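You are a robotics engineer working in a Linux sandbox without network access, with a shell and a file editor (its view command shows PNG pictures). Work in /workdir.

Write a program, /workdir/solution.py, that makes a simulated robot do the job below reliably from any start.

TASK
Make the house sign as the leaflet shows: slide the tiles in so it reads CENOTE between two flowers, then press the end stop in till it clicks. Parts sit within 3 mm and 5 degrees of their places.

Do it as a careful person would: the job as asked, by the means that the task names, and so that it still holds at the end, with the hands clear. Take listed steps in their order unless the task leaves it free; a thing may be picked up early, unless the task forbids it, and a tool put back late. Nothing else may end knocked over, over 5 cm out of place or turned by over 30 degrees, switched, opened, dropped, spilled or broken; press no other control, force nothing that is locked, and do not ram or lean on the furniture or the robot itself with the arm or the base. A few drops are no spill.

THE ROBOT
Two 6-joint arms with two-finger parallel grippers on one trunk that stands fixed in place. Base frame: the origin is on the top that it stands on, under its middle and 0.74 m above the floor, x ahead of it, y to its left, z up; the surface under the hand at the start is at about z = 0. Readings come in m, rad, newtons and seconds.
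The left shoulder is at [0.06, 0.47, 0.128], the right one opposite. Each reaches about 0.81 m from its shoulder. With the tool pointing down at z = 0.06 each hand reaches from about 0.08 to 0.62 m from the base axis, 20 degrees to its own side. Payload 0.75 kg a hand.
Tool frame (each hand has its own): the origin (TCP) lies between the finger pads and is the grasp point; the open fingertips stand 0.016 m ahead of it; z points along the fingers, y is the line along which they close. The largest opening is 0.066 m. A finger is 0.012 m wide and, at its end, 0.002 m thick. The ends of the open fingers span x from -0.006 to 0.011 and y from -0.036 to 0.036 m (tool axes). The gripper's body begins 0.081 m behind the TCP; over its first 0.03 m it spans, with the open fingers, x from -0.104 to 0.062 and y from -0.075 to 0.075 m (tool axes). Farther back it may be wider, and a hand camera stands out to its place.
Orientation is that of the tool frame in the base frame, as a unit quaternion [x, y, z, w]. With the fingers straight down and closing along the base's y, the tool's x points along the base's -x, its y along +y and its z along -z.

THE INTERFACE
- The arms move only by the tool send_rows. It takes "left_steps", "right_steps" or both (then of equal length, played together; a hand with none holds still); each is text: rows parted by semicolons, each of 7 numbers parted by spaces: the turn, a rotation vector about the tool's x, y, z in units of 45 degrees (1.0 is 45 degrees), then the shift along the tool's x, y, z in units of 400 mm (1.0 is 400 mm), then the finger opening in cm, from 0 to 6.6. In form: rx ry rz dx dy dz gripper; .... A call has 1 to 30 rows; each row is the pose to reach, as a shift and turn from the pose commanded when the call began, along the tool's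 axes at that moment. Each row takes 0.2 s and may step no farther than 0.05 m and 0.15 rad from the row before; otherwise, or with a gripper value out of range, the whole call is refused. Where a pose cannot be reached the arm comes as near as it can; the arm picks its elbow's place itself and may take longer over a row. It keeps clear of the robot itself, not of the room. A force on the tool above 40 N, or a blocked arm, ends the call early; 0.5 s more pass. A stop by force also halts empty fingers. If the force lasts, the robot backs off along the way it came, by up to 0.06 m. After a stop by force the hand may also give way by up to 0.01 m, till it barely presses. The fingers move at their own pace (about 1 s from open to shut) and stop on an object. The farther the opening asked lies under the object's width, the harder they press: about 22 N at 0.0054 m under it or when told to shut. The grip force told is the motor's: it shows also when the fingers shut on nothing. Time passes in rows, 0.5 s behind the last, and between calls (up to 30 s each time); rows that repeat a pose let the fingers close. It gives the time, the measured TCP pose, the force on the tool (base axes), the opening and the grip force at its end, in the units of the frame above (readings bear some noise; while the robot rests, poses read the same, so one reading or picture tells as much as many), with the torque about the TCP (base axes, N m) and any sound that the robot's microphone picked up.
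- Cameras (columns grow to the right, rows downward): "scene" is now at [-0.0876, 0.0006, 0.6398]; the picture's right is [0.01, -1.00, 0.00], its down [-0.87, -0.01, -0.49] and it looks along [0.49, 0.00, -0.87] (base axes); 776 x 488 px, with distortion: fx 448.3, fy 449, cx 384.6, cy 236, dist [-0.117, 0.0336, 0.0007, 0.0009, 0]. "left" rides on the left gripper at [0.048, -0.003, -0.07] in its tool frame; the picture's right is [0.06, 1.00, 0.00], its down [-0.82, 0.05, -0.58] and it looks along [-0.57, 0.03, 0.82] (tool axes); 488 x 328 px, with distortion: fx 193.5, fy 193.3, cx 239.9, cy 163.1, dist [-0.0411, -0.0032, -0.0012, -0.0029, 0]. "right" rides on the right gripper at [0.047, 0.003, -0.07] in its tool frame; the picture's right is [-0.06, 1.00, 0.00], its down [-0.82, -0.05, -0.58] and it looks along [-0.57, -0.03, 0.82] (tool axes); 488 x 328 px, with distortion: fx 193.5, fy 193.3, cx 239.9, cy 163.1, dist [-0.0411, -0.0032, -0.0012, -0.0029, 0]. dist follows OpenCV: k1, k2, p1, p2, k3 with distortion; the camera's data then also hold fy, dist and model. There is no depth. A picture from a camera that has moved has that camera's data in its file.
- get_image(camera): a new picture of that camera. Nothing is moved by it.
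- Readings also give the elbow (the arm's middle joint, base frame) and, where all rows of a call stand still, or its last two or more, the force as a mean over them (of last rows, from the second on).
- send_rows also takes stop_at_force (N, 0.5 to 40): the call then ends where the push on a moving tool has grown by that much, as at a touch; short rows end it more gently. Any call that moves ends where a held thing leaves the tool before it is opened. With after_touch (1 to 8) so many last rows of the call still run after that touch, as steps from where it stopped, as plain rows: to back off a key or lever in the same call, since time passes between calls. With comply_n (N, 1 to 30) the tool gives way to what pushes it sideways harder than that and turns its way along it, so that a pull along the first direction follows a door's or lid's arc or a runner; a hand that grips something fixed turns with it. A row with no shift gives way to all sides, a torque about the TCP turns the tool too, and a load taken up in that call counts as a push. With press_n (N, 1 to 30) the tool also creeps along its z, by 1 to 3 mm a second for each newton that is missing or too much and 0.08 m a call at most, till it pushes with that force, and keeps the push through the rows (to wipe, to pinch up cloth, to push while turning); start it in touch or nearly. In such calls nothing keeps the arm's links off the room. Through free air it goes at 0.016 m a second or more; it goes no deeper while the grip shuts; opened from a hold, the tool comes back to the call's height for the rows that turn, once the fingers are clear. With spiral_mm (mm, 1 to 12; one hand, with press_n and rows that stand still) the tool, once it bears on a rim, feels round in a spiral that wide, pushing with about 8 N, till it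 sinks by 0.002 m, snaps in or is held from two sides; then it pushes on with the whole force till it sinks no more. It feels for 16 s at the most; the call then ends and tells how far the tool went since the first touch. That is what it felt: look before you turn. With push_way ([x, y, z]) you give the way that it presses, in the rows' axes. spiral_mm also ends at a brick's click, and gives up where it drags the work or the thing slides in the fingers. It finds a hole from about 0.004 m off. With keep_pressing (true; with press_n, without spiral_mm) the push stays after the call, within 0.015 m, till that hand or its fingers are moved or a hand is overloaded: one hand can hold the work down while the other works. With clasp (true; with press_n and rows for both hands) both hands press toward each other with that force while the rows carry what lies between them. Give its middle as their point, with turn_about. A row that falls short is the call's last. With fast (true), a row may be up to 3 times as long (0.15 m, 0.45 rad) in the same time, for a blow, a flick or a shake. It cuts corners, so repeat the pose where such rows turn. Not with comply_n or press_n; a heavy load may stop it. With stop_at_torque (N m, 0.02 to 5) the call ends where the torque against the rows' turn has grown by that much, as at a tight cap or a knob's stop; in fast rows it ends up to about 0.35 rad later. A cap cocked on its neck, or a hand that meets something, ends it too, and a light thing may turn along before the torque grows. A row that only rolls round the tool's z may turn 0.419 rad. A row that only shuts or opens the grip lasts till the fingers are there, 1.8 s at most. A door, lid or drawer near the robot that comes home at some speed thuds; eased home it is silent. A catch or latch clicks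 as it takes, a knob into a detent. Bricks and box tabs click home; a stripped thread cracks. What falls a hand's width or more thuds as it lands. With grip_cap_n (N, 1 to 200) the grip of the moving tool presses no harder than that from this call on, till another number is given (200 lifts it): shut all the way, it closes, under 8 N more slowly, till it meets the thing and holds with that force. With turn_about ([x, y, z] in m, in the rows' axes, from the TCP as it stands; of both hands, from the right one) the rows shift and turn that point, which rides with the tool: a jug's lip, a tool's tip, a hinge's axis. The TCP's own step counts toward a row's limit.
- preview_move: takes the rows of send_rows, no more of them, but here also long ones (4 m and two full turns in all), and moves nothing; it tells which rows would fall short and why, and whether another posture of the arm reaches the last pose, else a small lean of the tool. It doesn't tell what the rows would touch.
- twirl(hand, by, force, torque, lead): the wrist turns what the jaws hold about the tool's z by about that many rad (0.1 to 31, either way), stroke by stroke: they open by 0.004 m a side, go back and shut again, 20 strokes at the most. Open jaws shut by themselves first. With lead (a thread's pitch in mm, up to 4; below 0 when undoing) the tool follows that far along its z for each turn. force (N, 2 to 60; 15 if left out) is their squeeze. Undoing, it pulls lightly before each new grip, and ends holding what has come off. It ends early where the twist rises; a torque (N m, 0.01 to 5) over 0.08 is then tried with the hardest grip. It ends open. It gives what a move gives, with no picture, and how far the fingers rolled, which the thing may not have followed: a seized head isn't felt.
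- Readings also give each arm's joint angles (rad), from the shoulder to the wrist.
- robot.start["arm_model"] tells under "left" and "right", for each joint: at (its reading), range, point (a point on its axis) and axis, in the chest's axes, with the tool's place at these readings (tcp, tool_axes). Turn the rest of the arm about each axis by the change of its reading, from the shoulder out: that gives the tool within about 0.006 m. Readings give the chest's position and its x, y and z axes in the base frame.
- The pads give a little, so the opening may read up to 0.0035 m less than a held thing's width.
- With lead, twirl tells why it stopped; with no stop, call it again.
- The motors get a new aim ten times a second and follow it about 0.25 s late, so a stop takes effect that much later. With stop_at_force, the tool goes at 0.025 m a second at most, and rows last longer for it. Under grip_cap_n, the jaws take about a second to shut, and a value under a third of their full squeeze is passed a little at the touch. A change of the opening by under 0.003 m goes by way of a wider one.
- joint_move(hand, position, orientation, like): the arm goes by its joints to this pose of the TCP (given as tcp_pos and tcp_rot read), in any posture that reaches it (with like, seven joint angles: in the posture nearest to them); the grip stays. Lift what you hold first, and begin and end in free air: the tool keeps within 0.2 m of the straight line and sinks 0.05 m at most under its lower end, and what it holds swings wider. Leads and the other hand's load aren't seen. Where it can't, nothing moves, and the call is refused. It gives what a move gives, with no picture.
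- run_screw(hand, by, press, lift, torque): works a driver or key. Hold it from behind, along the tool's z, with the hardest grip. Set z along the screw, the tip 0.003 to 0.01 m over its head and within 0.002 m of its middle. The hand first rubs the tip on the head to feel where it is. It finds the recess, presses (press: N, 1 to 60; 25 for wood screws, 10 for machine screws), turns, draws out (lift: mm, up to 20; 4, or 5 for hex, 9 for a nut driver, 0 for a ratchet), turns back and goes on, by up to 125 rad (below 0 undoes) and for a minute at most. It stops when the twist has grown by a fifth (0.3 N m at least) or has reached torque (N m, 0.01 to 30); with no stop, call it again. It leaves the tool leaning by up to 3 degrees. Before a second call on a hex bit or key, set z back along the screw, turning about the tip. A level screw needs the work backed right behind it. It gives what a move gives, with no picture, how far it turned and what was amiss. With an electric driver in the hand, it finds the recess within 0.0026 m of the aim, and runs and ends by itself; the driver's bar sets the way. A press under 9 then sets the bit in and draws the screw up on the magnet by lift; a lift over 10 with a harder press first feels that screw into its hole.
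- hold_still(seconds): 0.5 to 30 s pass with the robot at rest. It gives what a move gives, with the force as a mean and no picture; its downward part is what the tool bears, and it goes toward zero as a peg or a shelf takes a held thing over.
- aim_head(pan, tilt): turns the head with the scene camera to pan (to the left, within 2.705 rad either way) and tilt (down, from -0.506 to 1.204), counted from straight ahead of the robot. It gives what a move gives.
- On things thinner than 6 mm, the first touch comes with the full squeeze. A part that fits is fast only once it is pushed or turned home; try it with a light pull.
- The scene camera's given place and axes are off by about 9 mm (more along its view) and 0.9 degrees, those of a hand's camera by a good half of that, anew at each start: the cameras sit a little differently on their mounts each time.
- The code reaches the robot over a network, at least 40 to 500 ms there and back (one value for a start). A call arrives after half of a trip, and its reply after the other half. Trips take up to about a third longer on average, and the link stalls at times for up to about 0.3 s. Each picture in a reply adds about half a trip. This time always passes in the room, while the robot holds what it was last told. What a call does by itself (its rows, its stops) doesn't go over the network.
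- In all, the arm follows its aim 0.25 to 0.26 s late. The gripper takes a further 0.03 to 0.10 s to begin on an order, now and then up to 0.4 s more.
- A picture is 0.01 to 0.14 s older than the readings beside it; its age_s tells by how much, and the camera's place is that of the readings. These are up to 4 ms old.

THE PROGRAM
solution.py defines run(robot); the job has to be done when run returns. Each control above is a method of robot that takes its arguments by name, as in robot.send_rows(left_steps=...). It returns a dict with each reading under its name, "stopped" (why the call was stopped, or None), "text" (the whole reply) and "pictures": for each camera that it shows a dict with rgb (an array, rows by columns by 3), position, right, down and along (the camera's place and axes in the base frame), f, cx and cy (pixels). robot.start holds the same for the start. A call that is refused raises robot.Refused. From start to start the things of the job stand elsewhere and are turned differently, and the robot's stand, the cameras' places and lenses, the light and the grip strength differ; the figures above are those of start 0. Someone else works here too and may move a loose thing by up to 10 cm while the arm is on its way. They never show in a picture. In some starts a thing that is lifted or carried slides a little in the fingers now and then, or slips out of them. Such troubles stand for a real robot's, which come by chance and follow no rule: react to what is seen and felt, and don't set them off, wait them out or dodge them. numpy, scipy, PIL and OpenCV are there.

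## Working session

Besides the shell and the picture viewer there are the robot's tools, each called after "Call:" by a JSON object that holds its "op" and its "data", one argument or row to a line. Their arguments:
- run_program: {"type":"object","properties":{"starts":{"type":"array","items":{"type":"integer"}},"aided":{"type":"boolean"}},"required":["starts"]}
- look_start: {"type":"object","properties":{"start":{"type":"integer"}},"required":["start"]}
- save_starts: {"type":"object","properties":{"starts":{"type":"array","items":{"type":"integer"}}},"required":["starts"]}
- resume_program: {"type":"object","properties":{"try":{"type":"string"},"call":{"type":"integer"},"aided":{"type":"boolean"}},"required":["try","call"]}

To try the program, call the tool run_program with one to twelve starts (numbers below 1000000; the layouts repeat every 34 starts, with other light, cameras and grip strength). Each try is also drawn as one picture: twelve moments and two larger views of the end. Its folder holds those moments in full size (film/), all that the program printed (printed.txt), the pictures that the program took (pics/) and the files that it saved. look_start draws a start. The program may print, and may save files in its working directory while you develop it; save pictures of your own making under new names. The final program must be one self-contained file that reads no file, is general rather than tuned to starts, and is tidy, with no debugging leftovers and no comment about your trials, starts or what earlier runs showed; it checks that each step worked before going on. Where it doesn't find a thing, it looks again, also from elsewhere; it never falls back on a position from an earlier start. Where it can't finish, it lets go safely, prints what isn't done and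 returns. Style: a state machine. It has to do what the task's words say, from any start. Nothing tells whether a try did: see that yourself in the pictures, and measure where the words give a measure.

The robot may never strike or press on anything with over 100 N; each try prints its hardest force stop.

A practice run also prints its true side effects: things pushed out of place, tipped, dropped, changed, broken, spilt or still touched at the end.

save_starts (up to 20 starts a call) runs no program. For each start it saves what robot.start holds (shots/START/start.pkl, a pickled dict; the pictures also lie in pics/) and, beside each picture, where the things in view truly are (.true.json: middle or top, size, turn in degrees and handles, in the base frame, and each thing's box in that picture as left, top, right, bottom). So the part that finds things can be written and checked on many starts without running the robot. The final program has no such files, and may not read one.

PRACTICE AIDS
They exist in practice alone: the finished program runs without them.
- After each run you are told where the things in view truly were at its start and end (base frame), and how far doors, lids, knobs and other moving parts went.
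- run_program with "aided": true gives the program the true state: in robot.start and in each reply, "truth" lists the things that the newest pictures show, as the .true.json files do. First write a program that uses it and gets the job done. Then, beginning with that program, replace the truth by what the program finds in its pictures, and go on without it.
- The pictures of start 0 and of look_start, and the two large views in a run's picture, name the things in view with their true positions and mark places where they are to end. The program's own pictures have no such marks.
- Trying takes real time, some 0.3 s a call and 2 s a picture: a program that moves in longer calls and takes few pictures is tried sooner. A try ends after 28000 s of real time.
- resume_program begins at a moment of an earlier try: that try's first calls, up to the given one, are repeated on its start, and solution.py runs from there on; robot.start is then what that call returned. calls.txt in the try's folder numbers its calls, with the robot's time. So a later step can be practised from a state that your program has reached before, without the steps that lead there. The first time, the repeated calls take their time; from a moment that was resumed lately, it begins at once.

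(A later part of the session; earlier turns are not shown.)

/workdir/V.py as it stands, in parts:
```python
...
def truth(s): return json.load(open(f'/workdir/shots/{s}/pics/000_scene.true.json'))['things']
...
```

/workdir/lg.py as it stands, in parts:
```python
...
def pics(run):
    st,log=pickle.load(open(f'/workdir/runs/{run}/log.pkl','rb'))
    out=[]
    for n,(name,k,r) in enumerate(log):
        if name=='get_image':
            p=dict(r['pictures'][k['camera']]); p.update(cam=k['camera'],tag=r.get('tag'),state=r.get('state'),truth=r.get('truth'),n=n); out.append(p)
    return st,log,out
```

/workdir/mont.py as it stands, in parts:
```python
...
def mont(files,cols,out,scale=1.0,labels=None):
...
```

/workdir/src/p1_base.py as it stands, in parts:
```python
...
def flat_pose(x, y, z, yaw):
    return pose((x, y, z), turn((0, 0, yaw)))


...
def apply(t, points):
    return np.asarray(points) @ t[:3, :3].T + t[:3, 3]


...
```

```bash
cd /workdir; for f in V.py lg.py mont.py kin.py xlib.py e3.py ana.py ba.py fr1.py; do echo "#### $f"; cat $f; done
```

```text
#### V.py
import glob,pickle,json,time
for _f in sorted(glob.glob('/workdir/src/p[0-9]*.py')): exec(compile(open(_f).read(),_f,'exec'))
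np.set_printoptions(precision=2,suppress=True,linewidth=200)
from mont import mont
from lg import pics
def shot(s): return pickle.load(open(f'/workdir/shots/{s}/start.pkl','rb'))
def truth(s): return json.load(open(f'/workdir/shots/{s}/pics/000_scene.true.json'))['things']
KINDS='*CENOTE*'
ORDER='*CENOTE*'
#### lg.py
import pickle,numpy as np
def pics(run):
    st,log=pickle.load(open(f'/workdir/runs/{run}/log.pkl','rb'))
    out=[]
    for n,(name,k,r) in enumerate(log):
        if name=='get_image':
            p=dict(r['pictures'][k['camera']]); p.update(cam=k['camera'],tag=r.get('tag'),state=r.get('state'),truth=r.get('truth'),n=n); out.append(p)
    return st,log,out
#### mont.py
import cv2,numpy as np,sys
def mont(files,cols,out,scale=1.0,labels=None):
    ims=[cv2.imread(f) if isinstance(f,str) else f for f in files]
    ims=[cv2.resize(i,None,fx=scale,fy=scale,interpolation=cv2.INTER_AREA if scale<1 else cv2.INTER_CUBIC) for i in ims]
    h=max(i.shape[0] for i in ims);w=max(i.shape[1] for i in ims)
    rows=(len(ims)+cols-1)//cols
    M=np.zeros((rows*h,cols*w,3),np.uint8)
    for k,i in enumerate(ims):
        i=i.copy()
        if labels: cv2.putText(i,str(labels[k]),(4,16),0,0.55,(0,255,255),2)
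        M[k//cols*h:k//cols*h+i.shape[0],k%cols*w:k%cols*w+i.shape[1]]=i
    cv2.imwrite(out,M)
#### kin.py
import numpy as np
from scipy.spatial.transform import Rotation as Rot
J6=[0,1,3,4,5,6]
def rodr(v):
    t=np.sqrt(v[0]*v[0]+v[1]*v[1]+v[2]*v[2])
    if t<1e-12: return np.eye(3)
    x,y,z=v[0]/t,v[1]/t,v[2]/t
    K=np.array([[0,-z,y],[z,0,-x],[-y,x,0]])
    return np.eye(3)+np.sin(t)*K+(1-np.cos(t))*(K@K)
def logr(R): return Rot.from_matrix(R).as_rotvec()
class Kin:
    def __init__(s,start,h):
        m=start['arm_model'][h]
        c=np.array([0,0,0.128])
        s.q0=np.array(m['at'])[J6]; s.lim=np.array(m['range'])[J6]
        s.pt=np.array(m['point'])[J6]+c; ax=np.array(m['axis'])[J6]; s.ax=ax/np.linalg.norm(ax,axis=1)[:,None]
        s.p0=np.array(m['tcp'])+c; s.R0=Rot.from_matrix(np.array(m['tool_axes']).T).as_matrix()
    def fk(s,q,jac=False):
        R=np.eye(3);t=np.zeros(3);A=[];P=[]
        for i in range(6):
            A.append(R@s.ax[i]);P.append(R@s.pt[i]+t)
            Ri=rodr(s.ax[i]*(q[i]-s.q0[i]))
            t=t+R@(s.pt[i]-Ri@s.pt[i]);R=R@Ri
        p=R@s.p0+t;R=R@s.R0
        if not jac: return R,p
        A=np.array(A);P=np.array(P)
        return R,p,np.vstack([np.cross(A,p-P).T,A.T])
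    def ik(s,R,p,q):
        q=np.array(q,float)
        for i in range(40):
            R1,p1,J=s.fk(q,True); e=np.r_[p-p1,logr(R@R1.T)]
            if np.abs(e).max()<1e-6: break
            d=np.linalg.solve(J.T@J+1e-6*np.eye(6),J.T@e); q+=d*min(1,0.3/np.abs(d).max())
        return q
#### xlib.py
import numpy as np, cv2, pickle, time
from scipy.spatial.transform import Rotation as Rot
np.set_printoptions(precision=4,suppress=True,linewidth=160)
def Rz(a): return Rot.from_euler('z',a,degrees=True).as_matrix()
def Ry(a): return Rot.from_euler('y',a,degrees=True).as_matrix()
def Rx(a): return Rot.from_euler('x',a,degrees=True).as_matrix()
DOWN=np.diag([-1.,1,-1])
def ori(yaw=0,pitch=0,roll=0):
    # pitch>0: fingers point forward (away from camera side)
    return Rz(yaw)@Ry(-pitch)@Rx(roll)@DOWN
class X:
    def __init__(s,robot):
        s.r=robot; s.last=robot.start; s.grip={'left':6.6,'right':6.6}; s.log=[]; s.n=0
    def pose(s,h):
        return Rot.from_quat(s.last[h+'_tcp_rot']).as_matrix(),np.array(s.last[h+'_tcp_pos'])
    def call(s,name,**k):
        r=getattr(s.r,name)(**k)
        if 'left_tcp_pos' in r or 'right_tcp_pos' in r:
            s.last={**s.last,**r}
        s.log.append((name,k,r))
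        return r
    def rel(s,h,dR,dp,grip=None,step=0.04,hold=0,rs=0.13,**k):
        if grip is not None: s.grip[h]=grip
        rv=Rot.from_matrix(dR).as_rotvec()
        n=max(1,int(np.ceil(max(np.linalg.norm(dp)/step,np.linalg.norm(rv)/rs))))
        rows=[np.r_[rv*f/(np.pi/4),np.array(dp)*f/0.4,s.grip[h]] for f in list(np.arange(1,n+1)/n)+[1]*hold]
        return s.call('send_rows',**{h+'_steps':';'.join(' '.join('%.5f'%v for v in r) for r in rows)},**k)
    def go(s,h,R,p,it=2,quiet=False,**k):
        for i in range(it):
            R0,p0=s.pose(h)
            r=s.rel(h,R0.T@R,R0.T@(np.array(p)-p0),**k)
            R1,p1=s.pose(h)
            if not quiet: print(h,'t',r['time_s'],'err mm',(p1-p)*1000,'deg',np.degrees(Rot.from_matrix(R1@R.T).as_rotvec()),'F',r[h+'_force'],r['stopped'])
            if r['stopped']: break
        return r
    def pic(s,c,tag=''):
        r=s.call('get_image',camera=c); r['tag']=tag; r['state']={k:v for k,v in s.last.items() if k not in('pictures','text','truth','arm_model')}
        return r['pictures'][c]
    def save(s):
        pickle.dump((s.r.start,s.log),open('log.pkl','wb'))
#### e3.py
def run(robot):
    x=X(robot)
    rng=np.random.default_rng(int(abs(robot.start['right_tcp_pos'][1])*1e4))
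    T=robot.start['truth']; T=T['things'] if isinstance(T,dict) else T
    tiles=[t for t in T if 'tile' in t['name']]; fr=[t for t in T if 'frame' in t['name']][0]; stop=[t for t in T if 'stop' in t['name']][0]
    K={h:Kin(robot.start,h) for h in ('left','right')}
    cmd={}
    def jm(h,R,p):
        x.call('joint_move',hand=h,position=list(map(float,p)),orientation=Rot.from_matrix(R).as_quat().tolist()); cmd[h]=(R,np.array(p,float))
    def go(h,R,p,grip=None):
        R0,p0=cmd[h]
        x.rel(h,R0.T@R,R0.T@(np.array(p)-p0),step=0.045,rs=0.145,grip=grip); cmd[h]=(R,np.array(p,float))
        x.log[-1][2]['cmd']=(h,R,np.array(p,float))
        if 'reach' in x.log[-1][2]['text'] or x.log[-1][2]['stopped']:
            print('short',h,p,x.log[-1][2]['stopped']); Rm,pm=x.pose(h); jm(h,Rm,pm+[0,0,0.02])
    try:
        jm('left',ori(0),[0.25,0.47,0.25]); jm('right',ori(0),[0.25,-0.47,0.25])
        x.call('aim_head',pan=0,tilt=1.05); x.pic('scene')
        for h,sg in (('right',-1),('left',1)):
            S=np.array([0.06,0.47*sg])
            ts=sorted([t for t in tiles if np.linalg.norm(np.array(t['centre'][:2])-S)<0.56],key=lambda t:-sg*t['centre'][1])
            for t in ts:
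                c=np.array(t['centre']); az=np.degrees(np.arctan2(c[1]-S[1],c[0]-S[0]))
                for yaw,pitch in ((0,-20),(rng.uniform(-30,30),0),(az+rng.choice([-1,1])*rng.uniform(60,80),0)):
                    p=np.r_[c[:2]+Rz(yaw)[:2,0]*(0.03 if pitch else 0.01)+rng.uniform(-.01,.01,2),rng.uniform(0.07,0.1)]
                    go(h,ori(yaw,pitch),p); x.pic(h,'tile')
            a=np.radians(fr['yaw']); u=np.array([np.cos(a),np.sin(a)]); m=np.array(fr['centre'][:2])+u*0.17
            if m[1]*sg>0:
                for dy,du,pitch,z in ((90,0,0,.07),(90,0,-20,.07),(90,-.04,0,.1),(60,0,0,.07),(120,0,0,.07),(180,-0.03,0,.07),(180,-0.06,-20,.07),(180,-0.08,0,.12)):
                    yaw=(fr['yaw']+dy+180)%360-180
                    if fr['yaw']>0: yaw=(fr['yaw']-dy+180)%360-180
                    go(h,ori(yaw,pitch),np.r_[m+u*du+Rz(yaw)[:2,0]*0.02,z]); x.pic(h,'frame')
                go(h,ori(0),np.r_[m,0.1])
            if h=='right':
                for yaw in (0,45,90,-45,-90):
                    go(h,ori(yaw),np.r_[np.array(stop['centre'][:2])+Rz(yaw)[:2,0]*0.0,0.075]); x.pic(h,'stop')
            go(h,ori(0),[0.25,0.47*sg,0.12]); go(h,ori(0,30),[0.3,0.47*sg,0.25])
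            for g in (6.6,4.8,3,1.4,0,6.6):
                go(h,ori(0,30),[0.3,0.47*sg,0.25],grip=g); x.pic(h,'finger')
    finally:
        x.save()
#### ana.py
from V import *
from kin import Kin,J6
def readpose(state,h): return pose(state[h+'_tcp_pos'],Rotation.from_quat(state[h+'_tcp_rot']).as_matrix())
def mounts(P):
    M={}
    for h in ('left','right'):
        F=[p for p in P if p['cam']==h and p['tag']=='finger']
        if not F: continue
        vs=[];op=[]
        for p in (F[0],F[min(2,len(F)-1)]):
            v=View(p); v.pose=inverse(readpose(p['state'],h))@v.pose; vs.append(v); op.append(p['state'][h+'_finger_gap'])
        f,q=fit_fingers(vs,op); M[h]=inverse(f)@vs[0].pose
        print(h,'mount',step_between(np.eye(4),f)/[MM,MM,MM,DEG,DEG,DEG],q)
    return M
def handview(p,M):
    h=p['cam']; v=View(p); T=readpose(p['state'],h); v.pose=T@M[h]; v.tool=T; hide_fingers(v,T,p['state'][h+'_finger_gap']); return v
def tilepose(t): return flat_pose(*(np.array(t['centre'])+[0,0,.004]),t['yaw']*DEG)
def true_tool(p,M,T0):
    v=handview(p,M); c=v.tool[:3,3]; out=[]
    for k,t in zip('*CENOTE*',T0):
        tp=tilepose(t)
        if t['tilt'] or gap(tp,v.tool)>0.12: continue
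        a=tp[:2,3]
        g=tile_candidates(v,k,(a[0]-.09,a[0]+.09,a[1]-.09,a[1]+.09),0.02,3)[k]
        g=[x for x in g if gap(x,tp)<.035]
        if not g: continue
        f,l,sh=fit_tile(v,k,flat_pose(*g[0][:3,3],yaw_of(tp)))
        if l>.9 and sh>.7: out.append((gap(f,v.tool),k,l,sh,tp@inverse(f)@v.tool))
    return v,sorted(out,key=lambda x:x[0])
if __name__=='__main__':
    st,log,P=pics('006_start5'); M=mounts(P)
    T0=[t for t in st['truth'] if 'tile' in t['name']]
    for i,p in enumerate(P):
        if p['tag']!='tile': continue
        h=p['cam'];K=Kin(st,h); v,o=true_tool(p,M,T0); q=K.ik(v.tool[:3,:3],v.tool[:3,3],np.array(p['state'][h+'_joint angles'])[J6])
        for d,k,l,sh,T in o[:2]:
            qt=K.ik(T[:3,:3],T[:3,3],q)
            print(i,h[0],k,f'{l:.2f} {sh:.1f}','dp',(T[:3,3]-v.tool[:3,3])*1e3,'dr',turn_vector(T@inverse(v.tool))/DEG,'dq',(qt-q)/DEG,'q',q.round(1))
#### ba.py
from ana import *
from scipy.optimize import least_squares
import sys
run=sys.argv[1]
st,log,P=pics(run); M=mounts(P)
T0=[t for t in st['truth'] if 'tile' in t['name']]
K={h:Kin(st,h) for h in M}
obs=[]
for i,p in enumerate(P):
    if p['tag']!='tile' or i==10: continue
    h=p['cam']; v=handview(p,M); q=K[h].ik(v.tool[:3,:3],v.tool[:3,3],np.array(p['state'][h+'_joint angles'])[J6])
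    for j,(k,t) in enumerate(zip('*CENOTE*',T0)):
        tp=tilepose(t); a=tp[:2,3]
        if gap(tp,v.tool)>0.17: continue
        g=[x for x in tile_candidates(v,k,(a[0]-.09,a[0]+.09,a[1]-.09,a[1]+.09),0.02,3)[k] if gap(x,tp)<.035]
        if not g: continue
        f,l,sh=fit_tile(v,k,flat_pose(*g[0][:3,3],yaw_of(tp)))
        if l>.95 and sh>.7: obs.append((i,h,q,j,inverse(v.pose)@f))
pickle.dump(obs,open('obs.pkl','wb'))
def grav(Kh,q):
    R,p,J=Kh.fk(q,True); return J[2]
def solve(mode):
    def res(x,show=False):
        out=[x[:12]/3,x[12:24]/(2 if mode&1 else 1e-3),x[24:36]/np.tile([.5,.5,.5,.3,.3,.3],2)/(1 if mode&2 else 1e-3),x[36:]/np.tile([.3,.3,.3],8)]; rr=[]
        for i,h,q,j,Z in obs:
            a=6*(h=='left'); R,p=K[h].fk(q+(x[a:a+6]+x[12+a:18+a]*grav(K[h],q)/.4)*DEG)
            W=pose(p,R)@nudged(np.eye(4),x[24+a:30+a]*[MM,MM,MM,DEG,DEG,DEG])@M[h]@Z
            tp=tilepose(T0[j])@nudged(np.eye(4),np.r_[x[36+3*j:38+3*j]*MM,0,0,0,x[38+3*j]*DEG])
            e=np.r_[(W[:3,3]-tp[:3,3])/MM,turn_vector(W@inverse(tp))/DEG]; rr.append(e)
            if show: print(i,h[0],'*CENOTE*'[j],e)
        if show is None: return np.array(rr)
        return np.concatenate(out+[(np.array(rr)/[.7,.7,.7,.8,.8,.3]).ravel()])
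    x=least_squares(res,np.zeros(60),max_nfev=6).x
    print('mode',mode,'off',x[:12],'\n flex',x[12:24],'\n mount',x[24:36],'\n rms',res(x,None).std(0))
    return x,res
for m in (0,1,3): x,res=solve(m)
res(x,True)
#### fr1.py
from ana import *
st,log,P=pics('006_start5'); M=mounts(P)
off=np.array([ 0.52,-0.54,1.11,-0.04,-2.3,3.87])*DEG
K=Kin(st,'right')
def calview(p):
    v=handview(p,M); q=K.ik(v.tool[:3,:3],v.tool[:3,3],np.array(p['state']['right_joint angles'])[J6]); R,t=K.fk(q+off); v.tool=pose(t,R); v.pose=v.tool@M['right']; return v
F=flat_pose(.18,-.007,0,-102*DEG)
def rect(v,F,w,u0,u1,v0,v1,z=5,gam=.55):
    U,Vv=np.meshgrid(np.arange(u0,u1,1/z),np.arange(v1,v0,-1/z))
    im,_=v.sample(apply(F,np.stack([U,Vv,0*U+w],-1)*MM)); im=(255*np.clip(im[...,::-1]/200,0,1)**gam).astype(np.uint8).copy()
    for u in range(u0,u1,10):
        cv2.putText(im,str(u),(int((u-u0)*z)-8,12),0,.35,(0,255,255),1)
        for y in range(v0,v1,10): cv2.circle(im,(int((u-u0)*z),int((v1-y)*z)),1,(0,0,255),-1)
    for y in range(v0,v1,10): cv2.putText(im,str(y),(2,int((v1-y)*z)+4),0,.35,(0,255,255),1)
    return im
if __name__=='__main__':
    mont([rect(calview(P[i]),F,w,120,240,-80,60) for i,w in ((14,8),(16,8),(17,8),(14,21),(16,21),(18,21))],3,'v/a.png')
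```

View /workdir/start0/pics/000_scene.png

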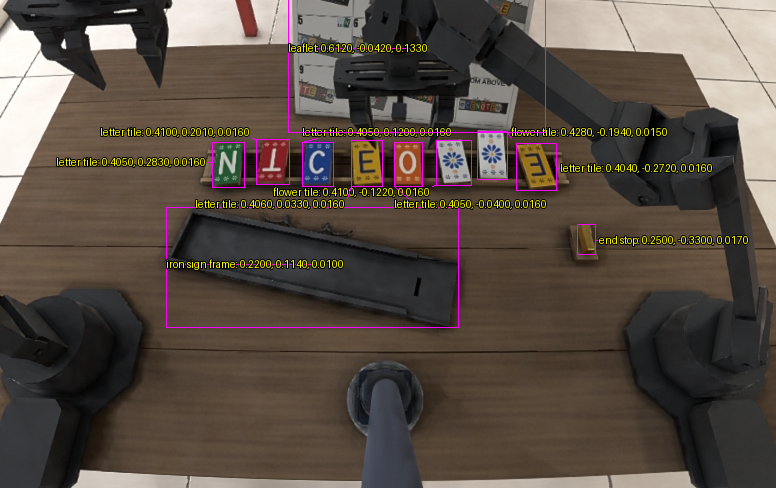

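```bash
cd /workdir; export OMP_NUM_THREADS=1; cat > a3.py <<'E'
from V import *
st,log,P=pics('006_start5')
print([(i,p['cam'],p['tag']) for i,p in enumerate(P)])
mont([P[i]['rgb'][...,::-1] for i in range(13,22)],3,'v/a.png',1.0,list(range(13,22)))
mont([P[i]['rgb'][...,::-1] for i in range(21,27)],3,'v/b.png',1.0,list(range(21,27)))
print(st['truth'])
E
python a3.py; ls runs/004_start0 runs/004_start0/pics
```

```text
[(0, 'scene', ''), (1, 'right', 'tile'), (2, 'right', 'tile'), (3, 'right', 'tile'), (4, 'right', 'tile'), (5, 'right', 'tile'), (6, 'right', 'tile'), (7, 'right', 'tile'), (8, 'right', 'tile'), (9, 'right', 'tile'), (10, 'right', 'tile'), (11, 'right', 'tile'), (12, 'right', 'tile'), (13, 'right', 'frame'), (14, 'right', 'frame'), (15, 'right', 'frame'), (16, 'right', 'frame'), (17, 'right', 'frame'), (18, 'right', 'frame'), (19, 'right', 'frame'), (20, 'right', 'frame'), (21, 'right', 'stop'), (22, 'right', 'stop'), (23, 'right', 'stop'), (24, 'right', 'stop'), (25, 'right', 'stop'), (26, 'right', 'finger'), (27, 'right', 'finger'), (28, 'right', 'finger'), (29, 'right', 'finger'), (30, 'right', 'finger'), (31, 'right', 'finger'), (32, 'left', 'tile'), (33, 'left', 'tile'), (34, 'left', 'tile'), (35, 'left', 'tile'), (36, 'left', 'tile'), (37, 'left', 'tile'), (38, 'left', 'tile'), (39, 'left', 'tile'), (40, 'left', 'tile'), (41, 'left', 'tile'), (42, 'left', 'tile'), (43, 'left', 'tile'), (44, 'left', 'finger'), (45, 'left', 'finger'), (46, 'left', 'finger'), (47, 'left', 'finger'), (48, 'left', 'finger'), (49, 'left', 'finger')]
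[{'name': 'iron sign frame', 'centre': [0.18, -0.007, 0.01], 'size': [0.454, 0.133, 0.021], 'yaw': -102.0, 'tilt': 0, 'foot_top_z': [0.0, 0.021]}, {'name': 'flower tile', 'centre': [0.355, -0.117, 0.016], 'size': [0.048, 0.095, 0.008], 'yaw': -90.0, 'tilt': 0, 'foot_top_z': [0.012, 0.02]}, {'name': 'letter tile', 'centre': [0.356, 0.134, 0.016], 'size': [0.048, 0.095, 0.008], 'yaw': -89.0, 'tilt': 0, 'foot_top_z': [0.012, 0.02]}, {'name': 'letter tile', 'centre': [0.35, -0.312, 0.016], 'size': [0.048, 0.095, 0.008], 'yaw': 92.0, 'tilt': 0, 'foot_top_z': [0.012, 0.02]}, {'name': 'letter tile', 'centre': [0.355, 0.28, 0.016], 'size': [0.048, 0.095, 0.008], 'yaw': -90.0, 'tilt': 0, 'foot_top_z': [0.012, 0.02]}, {'name': 'letter tile', 'centre': [0.355, -0.04, 0.016], 'size': [0.048, 0.095, 0.008], 'yaw': -90.0, 'tilt': 0, 'foot_top_z': [0.012, 0.02]}, {'name': 'letter tile', 'centre': [0.355, 0.2, 0.016], 'size': [0.048, 0.095, 0.008], 'yaw': 90.0, 'tilt': 0, 'foot_top_z': [0.012, 0.02]}, {'name': 'letter tile', 'centre': [0.355, 0.04, 0.016], 'size': [0.048, 0.095, 0.008], 'yaw': -90.0, 'tilt': 0, 'foot_top_z': [0.012, 0.02]}, {'name': 'flower tile', 'centre': [0.36, -0.239, 0.016], 'size': [0.048, 0.095, 0.008], 'yaw': -90.0, 'tilt': 0, 'foot_top_z': [0.012, 0.02]}, {'name': 'end stop', 'centre': [0.265, -0.326, 0.013], 'size': [0.014, 0.048, 0.026], 'yaw': 30.0, 'tilt': 0, 'foot_top_z': [0.0, 0.026]}, {'name': 'leaflet', 'centre': [0.532, 0.081, 0.133], 'size': [0.42, 0.193, 0.265], 'yaw': -85.0, 'tilt': 0, 'foot_top_z': [0.0, 0.265]}]
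runs/004_start0:
calls.txt
film
film.png
log.pkl
pics
printed.txt
solution.py

runs/004_start0/pics:
000_left.json
000_left.png
000_right.json
000_right.png
000_scene.json
000_scene.png
003_right.json
003_right.png
005_right.json
005_right.png
008_right.json
008_right.png
010_right.json
010_right.png
012_right.json
012_right.png
015_right.json
015_right.png
019_right.json
019_right.png
023_right.json
023_right.png
027_right.json
027_right.png
031_right.json
031_right.png
034_right.json
034_right.png
038_right.json
038_right.png
043_right.json
043_right.png
046_right.json
046_right.png
049_scene.json
049_scene.png
051_scene.json
051_scene.png
```

View /workdir/v/a.png

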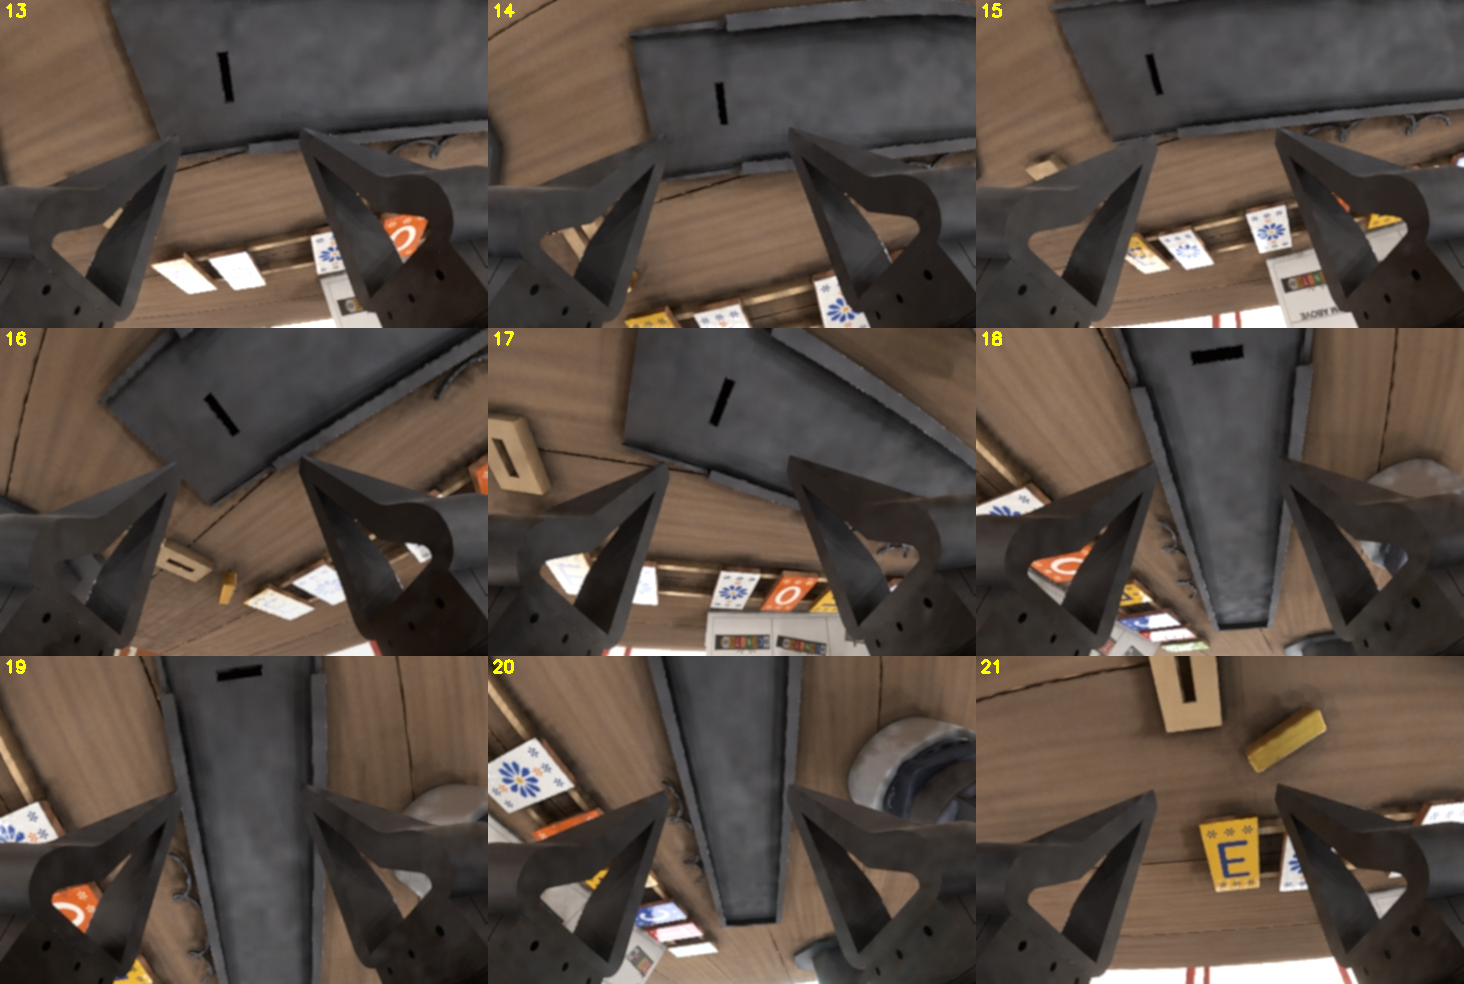

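View /workdir/v/b.png

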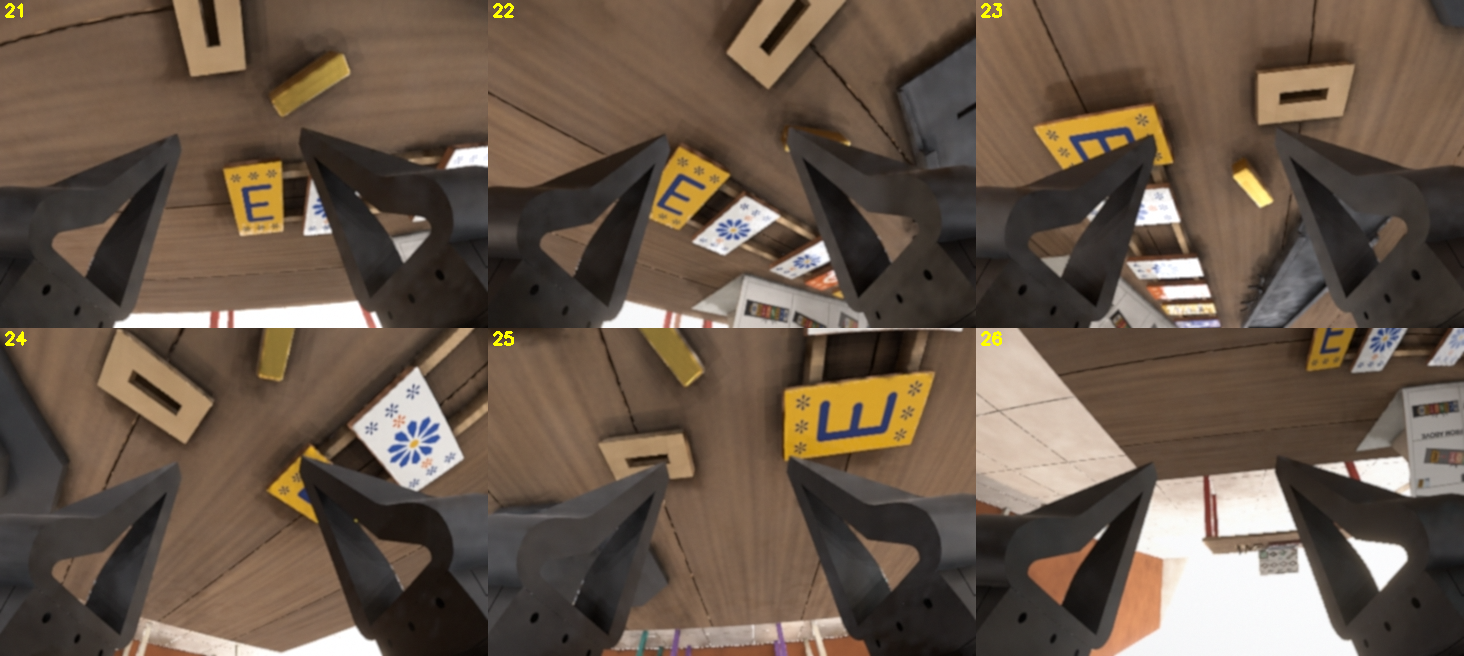

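```bash
cd /workdir; export OMP_NUM_THREADS=1; cat > a3.py <<'E'
from V import *
st,log,P=pics('004_start0')
print([(i,p['cam'],p['tag']) for i,p in enumerate(P)])
mont([P[i]['rgb'][::-1,::-1,::-1] for i in range(0,14)],4,'v/a.png',.8,list(range(0,14)))
E
python a3.py
```

```text
[(0, 'right', 'leaf'), (1, 'right', 'leaf'), (2, 'right', 'leaf'), (3, 'right', 'leaf'), (4, 'right', 'leaf'), (5, 'right', 'leaf'), (6, 'right', 'tile'), (7, 'right', 'tile'), (8, 'right', 'stop'), (9, 'right', 'stop'), (10, 'right', 'mouth'), (11, 'right', 'mouth'), (12, 'right', 'mouth'), (13, 'right', 'mouth'), (14, 'scene', ''), (15, 'scene', '')]
```

View /workdir/v/a.png

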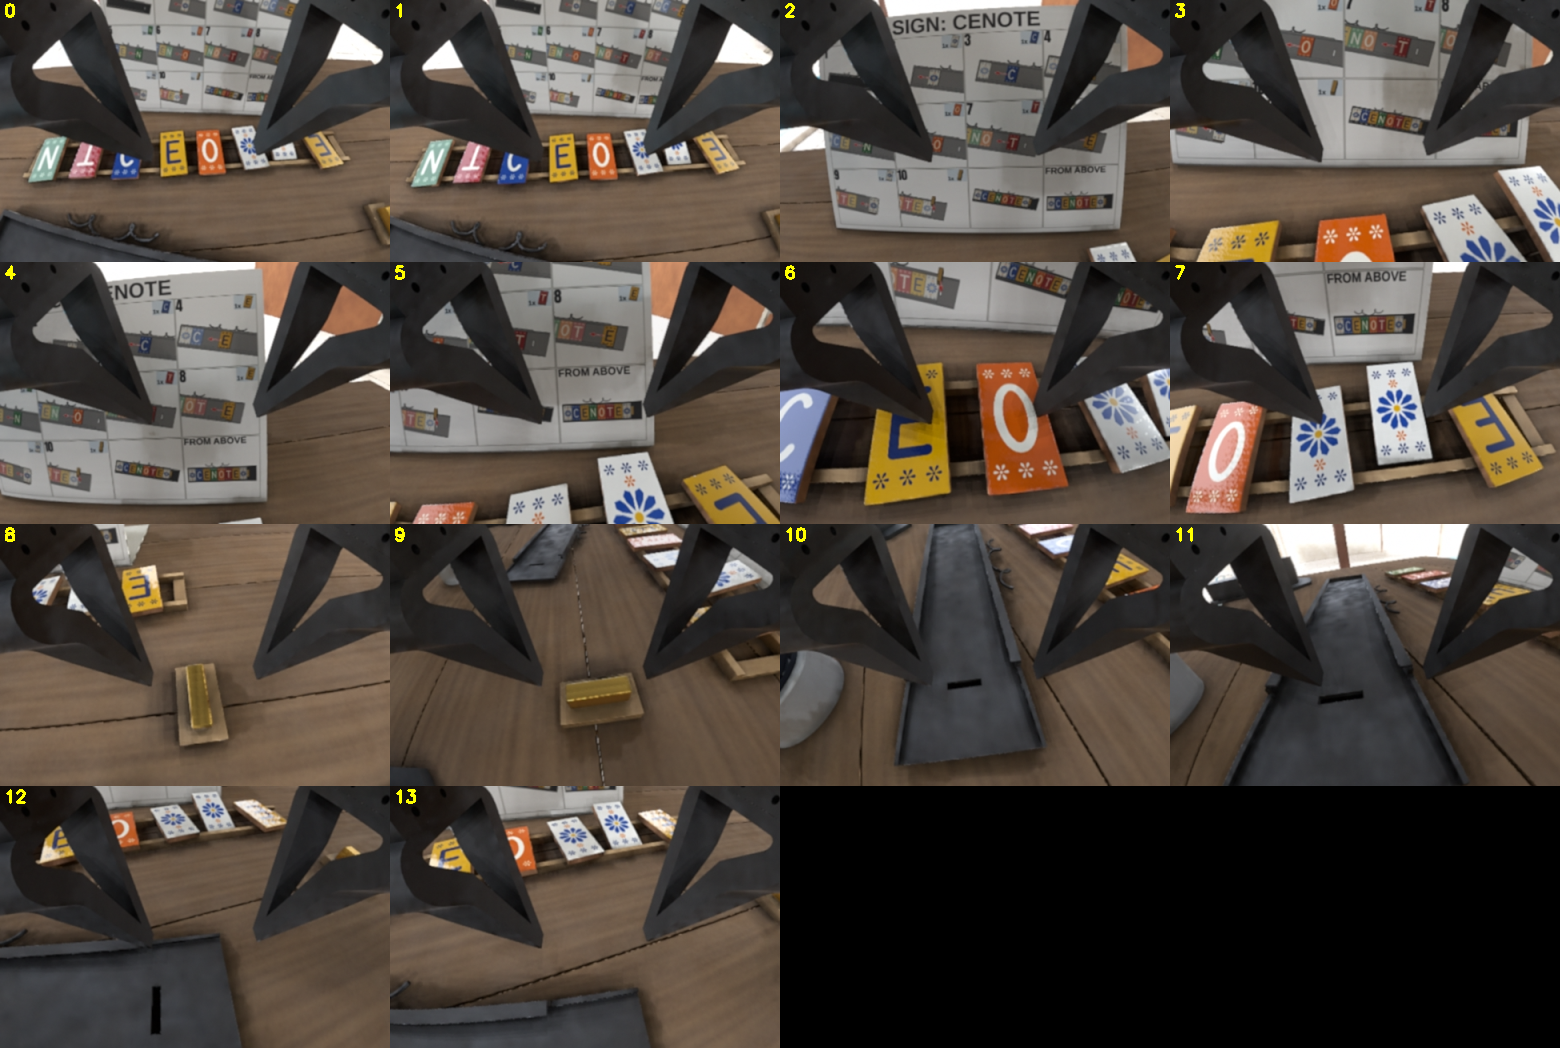

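```bash
cd /workdir; export OMP_NUM_THREADS=1; cat > lay.py <<'E'
from V import *
def P(x,y): return (int((0.62-y)*S),int((0.78-x)*S))
S=250
def box(im,c,yaw,sx,sy,col,th=1):
    T=flat_pose(c[0],c[1],0,yaw*DEG)
    pts=apply(T,np.array([[-1,-1,0],[1,-1,0],[1,1,0],[-1,1,0]])*[sx/2,sy/2,0])
    cv2.polylines(im,[np.array([P(*p[:2]) for p in pts])],True,col,th)
ims=[]
for s in range(34):
    im=np.full((int(.86*S),int(1.24*S),3),255,np.uint8)
    for sg in (1,-1):
        cv2.circle(im,P(.06,.47*sg),int(.6*S),(200,200,200),1); cv2.circle(im,P(.06,.47*sg),int(.1*S),(0,0,0),1)
    cv2.circle(im,P(0,0),int(.04*S),(0,0,0),1)
    for t in truth(s):
        c=t['centre'];n=t['name']
        if 'frame' in n:
            box(im,c,t['yaw'],.454,.133,(0,0,0)); m=apply(flat_pose(*c,t['yaw']*DEG),[.2,-.01,0]); cv2.circle(im,P(*m[:2]),4,(0,0,255),-1)
            print(s,'mouth',m[:2].round(3),'yaw',t['yaw'],'rL %.2f rR %.2f r0 %.2f'%(np.hypot(m[0]-.06,m[1]-.47),np.hypot(m[0]-.06,m[1]+.47),np.hypot(*m[:2])))
        elif 'tile' in n: box(im,c,t['yaw'],.048,.095,(255,0,0) if not t['tilt'] else (255,0,255))
        elif 'stop' in n: box(im,c,t['yaw'],.014,.048,(0,160,255),2)
        else: box(im,c,t['yaw'],.42,.193,(0,160,0))
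    cv2.putText(im,str(s),(4,16),0,.6,(0,0,0),2)
    ims.append(im)
mont(ims,6,'v/a.png')
E
python lay.py; python - <<'E'
import pickle,numpy as np
np.set_printoptions(precision=4,suppress=True)
for s in (0,1,5):
    st=pickle.load(open(f'/workdir/shots/{s}/start.pkl','rb')); m=st['arm_model']['right']
    print({k:np.array(v) for k,v in m.items()} if s==0 else np.array(m['point'])[:2], st['chest position'])
print(st.keys())
E
```

```text
0 mouth [ 0.17 -0.08] yaw -102.0 rL 0.56 rR 0.41 r0 0.19
1 mouth [ 0.25 -0.22] yaw -74.0 rL 0.72 rR 0.31 r0 0.33
2 mouth [0.19 0.14] yaw 97.0 rL 0.36 rR 0.62 r0 0.23
3 mouth [0.26 0.23] yaw 73.0 rL 0.32 rR 0.73 r0 0.35
4 mouth [ 0.16 -0.27] yaw -101.0 rL 0.75 rR 0.22 r0 0.31
5 mouth [ 0.13 -0.2 ] yaw -102.0 rL 0.67 rR 0.28 r0 0.24
6 mouth [ 0.16 -0.28] yaw -104.0 rL 0.76 rR 0.21 r0 0.33
7 mouth [ 0.25 -0.24] yaw -76.0 rL 0.73 rR 0.30 r0 0.35
8 mouth [0.23 0.21] yaw 79.0 rL 0.31 rR 0.70 r0 0.31
9 mouth [ 0.2  -0.27] yaw -91.0 rL 0.75 rR 0.25 r0 0.33
10 mouth [0.32 0.08] yaw 64.0 rL 0.47 rR 0.61 r0 0.33
11 mouth [ 0.21 -0.32] yaw -96.0 rL 0.80 rR 0.21 r0 0.38
12 mouth [ 0.26 -0.32] yaw -78.0 rL 0.81 rR 0.25 r0 0.41
13 mouth [ 0.24 -0.25] yaw -77.0 rL 0.75 rR 0.28 r0 0.35
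14 mouth [0.14 0.08] yaw 112.0 rL 0.40 rR 0.56 r0 0.16
15 mouth [0.21 0.02] yaw 100.0 rL 0.47 rR 0.51 r0 0.21
16 mouth [ 0.15 -0.3 ] yaw -88.0 rL 0.78 rR 0.20 r0 0.34
17 mouth [ 0.12 -0.21] yaw -101.0 rL 0.68 rR 0.27 r0 0.24
18 mouth [0.14 0.14] yaw 100.0 rL 0.34 rR 0.61 r0 0.20
19 mouth [0.17 0.15] yaw 98.0 rL 0.34 rR 0.63 r0 0.22
20 mouth [ 0.28 -0.18] yaw -68.0 rL 0.69 rR 0.36 r0 0.34
21 mouth [ 0.24 -0.1 ] yaw -78.0 rL 0.60 rR 0.42 r0 0.26
22 mouth [ 0.13 -0.27] yaw -103.0 rL 0.75 rR 0.21 r0 0.30
23 mouth [ 0.12 -0.23] yaw -96.0 rL 0.70 rR 0.25 r0 0.26
24 mouth [0.17 0.19] yaw 94.0 rL 0.30 rR 0.67 r0 0.26
25 mouth [0.16 0.1 ] yaw 93.0 rL 0.38 rR 0.58 r0 0.19
26 mouth [ 0.29 -0.26] yaw -69.0 rL 0.77 rR 0.31 r0 0.39
27 mouth [0.2  0.12] yaw 99.0 rL 0.38 rR 0.61 r0 0.24
28 mouth [0.26 0.35] yaw 77.0 rL 0.23 rR 0.84 r0 0.43
29 mouth [ 0.12 -0.37] yaw -94.0 rL 0.84 rR 0.11 r0 0.39
30 mouth [ 0.17 -0.2 ] yaw -93.0 rL 0.68 rR 0.30 r0 0.26
31 mouth [0.28 0.25] yaw 71.0 rL 0.31 rR 0.75 r0 0.37
32 mouth [0.24 0.2 ] yaw 79.0 rL 0.32 rR 0.70 r0 0.32
33 mouth [0.26 0.31] yaw 78.0 rL 0.26 rR 0.81 r0 0.41
{'at': array([ 1.1128,  0.691 ,  0.    ,  0.5667, -0.0003,  1.8977,  1.1114]), 'range': array([[-3.0543,  3.0543],
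       [-1.8151,  1.2217],
       [ 0.    ,  0.    ],
       [ 0.0349,  3.1067],
       [-3.0543,  3.0543],
       [-1.8326,  2.1991],
       [-3.0543,  3.0543]]), 'point': array([[ 0.06  , -0.47  , -0.048 ],
       [ 0.06  , -0.47  ,  0.    ],
       [ 0.06  , -0.47  ,  0.    ],
       [ 0.1648, -0.2574,  0.1933],
       [ 0.2489, -0.0867,  0.2549],
       [ 0.291 , -0.0013,  0.2857],
       [ 0.2904, -0.0026,  0.181 ]]), 'axis': array([[ 0.    ,  0.    ,  1.    ],
       [-0.897 ,  0.4421,  0.    ],
       [ 0.    ,  0.    ,  0.    ],
       [-0.897 ,  0.4421,  0.    ],
       [ 0.4206,  0.8533,  0.3081],
       [-0.8969,  0.4422, -0.0003],
       [-0.0057, -0.0124, -0.9999]]), 'slides': array([False, False, False, False, False, False, False]), 'tcp': array([ 0.2899, -0.0038,  0.086 ]), 'tool_axes': array([[-1.    , -0.0004,  0.005 ],
       [-0.0005,  0.9999, -0.0124],
       [-0.0049, -0.0124, -0.9999]])} [-0.0002, 0.0, 0.1281]
[[ 0.06  -0.47  -0.048]
 [ 0.06  -0.47   0.   ]] [-0.0001, 0.0, 0.128]
[[ 0.06  -0.47  -0.048]
 [ 0.06  -0.47   0.   ]] [0.0001, -0.0001, 0.1278]
dict_keys(['stopped', 'text', 'time_s', 'left_tcp_pos', 'left_tcp_rot', 'left_force', 'left_moment', 'left_finger_gap', 'left_gripper_force', 'left_joint angles', 'left_elbow', 'right_tcp_pos', 'right_tcp_rot', 'right_force', 'right_moment', 'right_finger_gap', 'right_gripper_force', 'right_joint angles', 'right_elbow', 'chest position', 'chest axes', 'head pan, tilt', 'pictures', 'arm_model'])
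```

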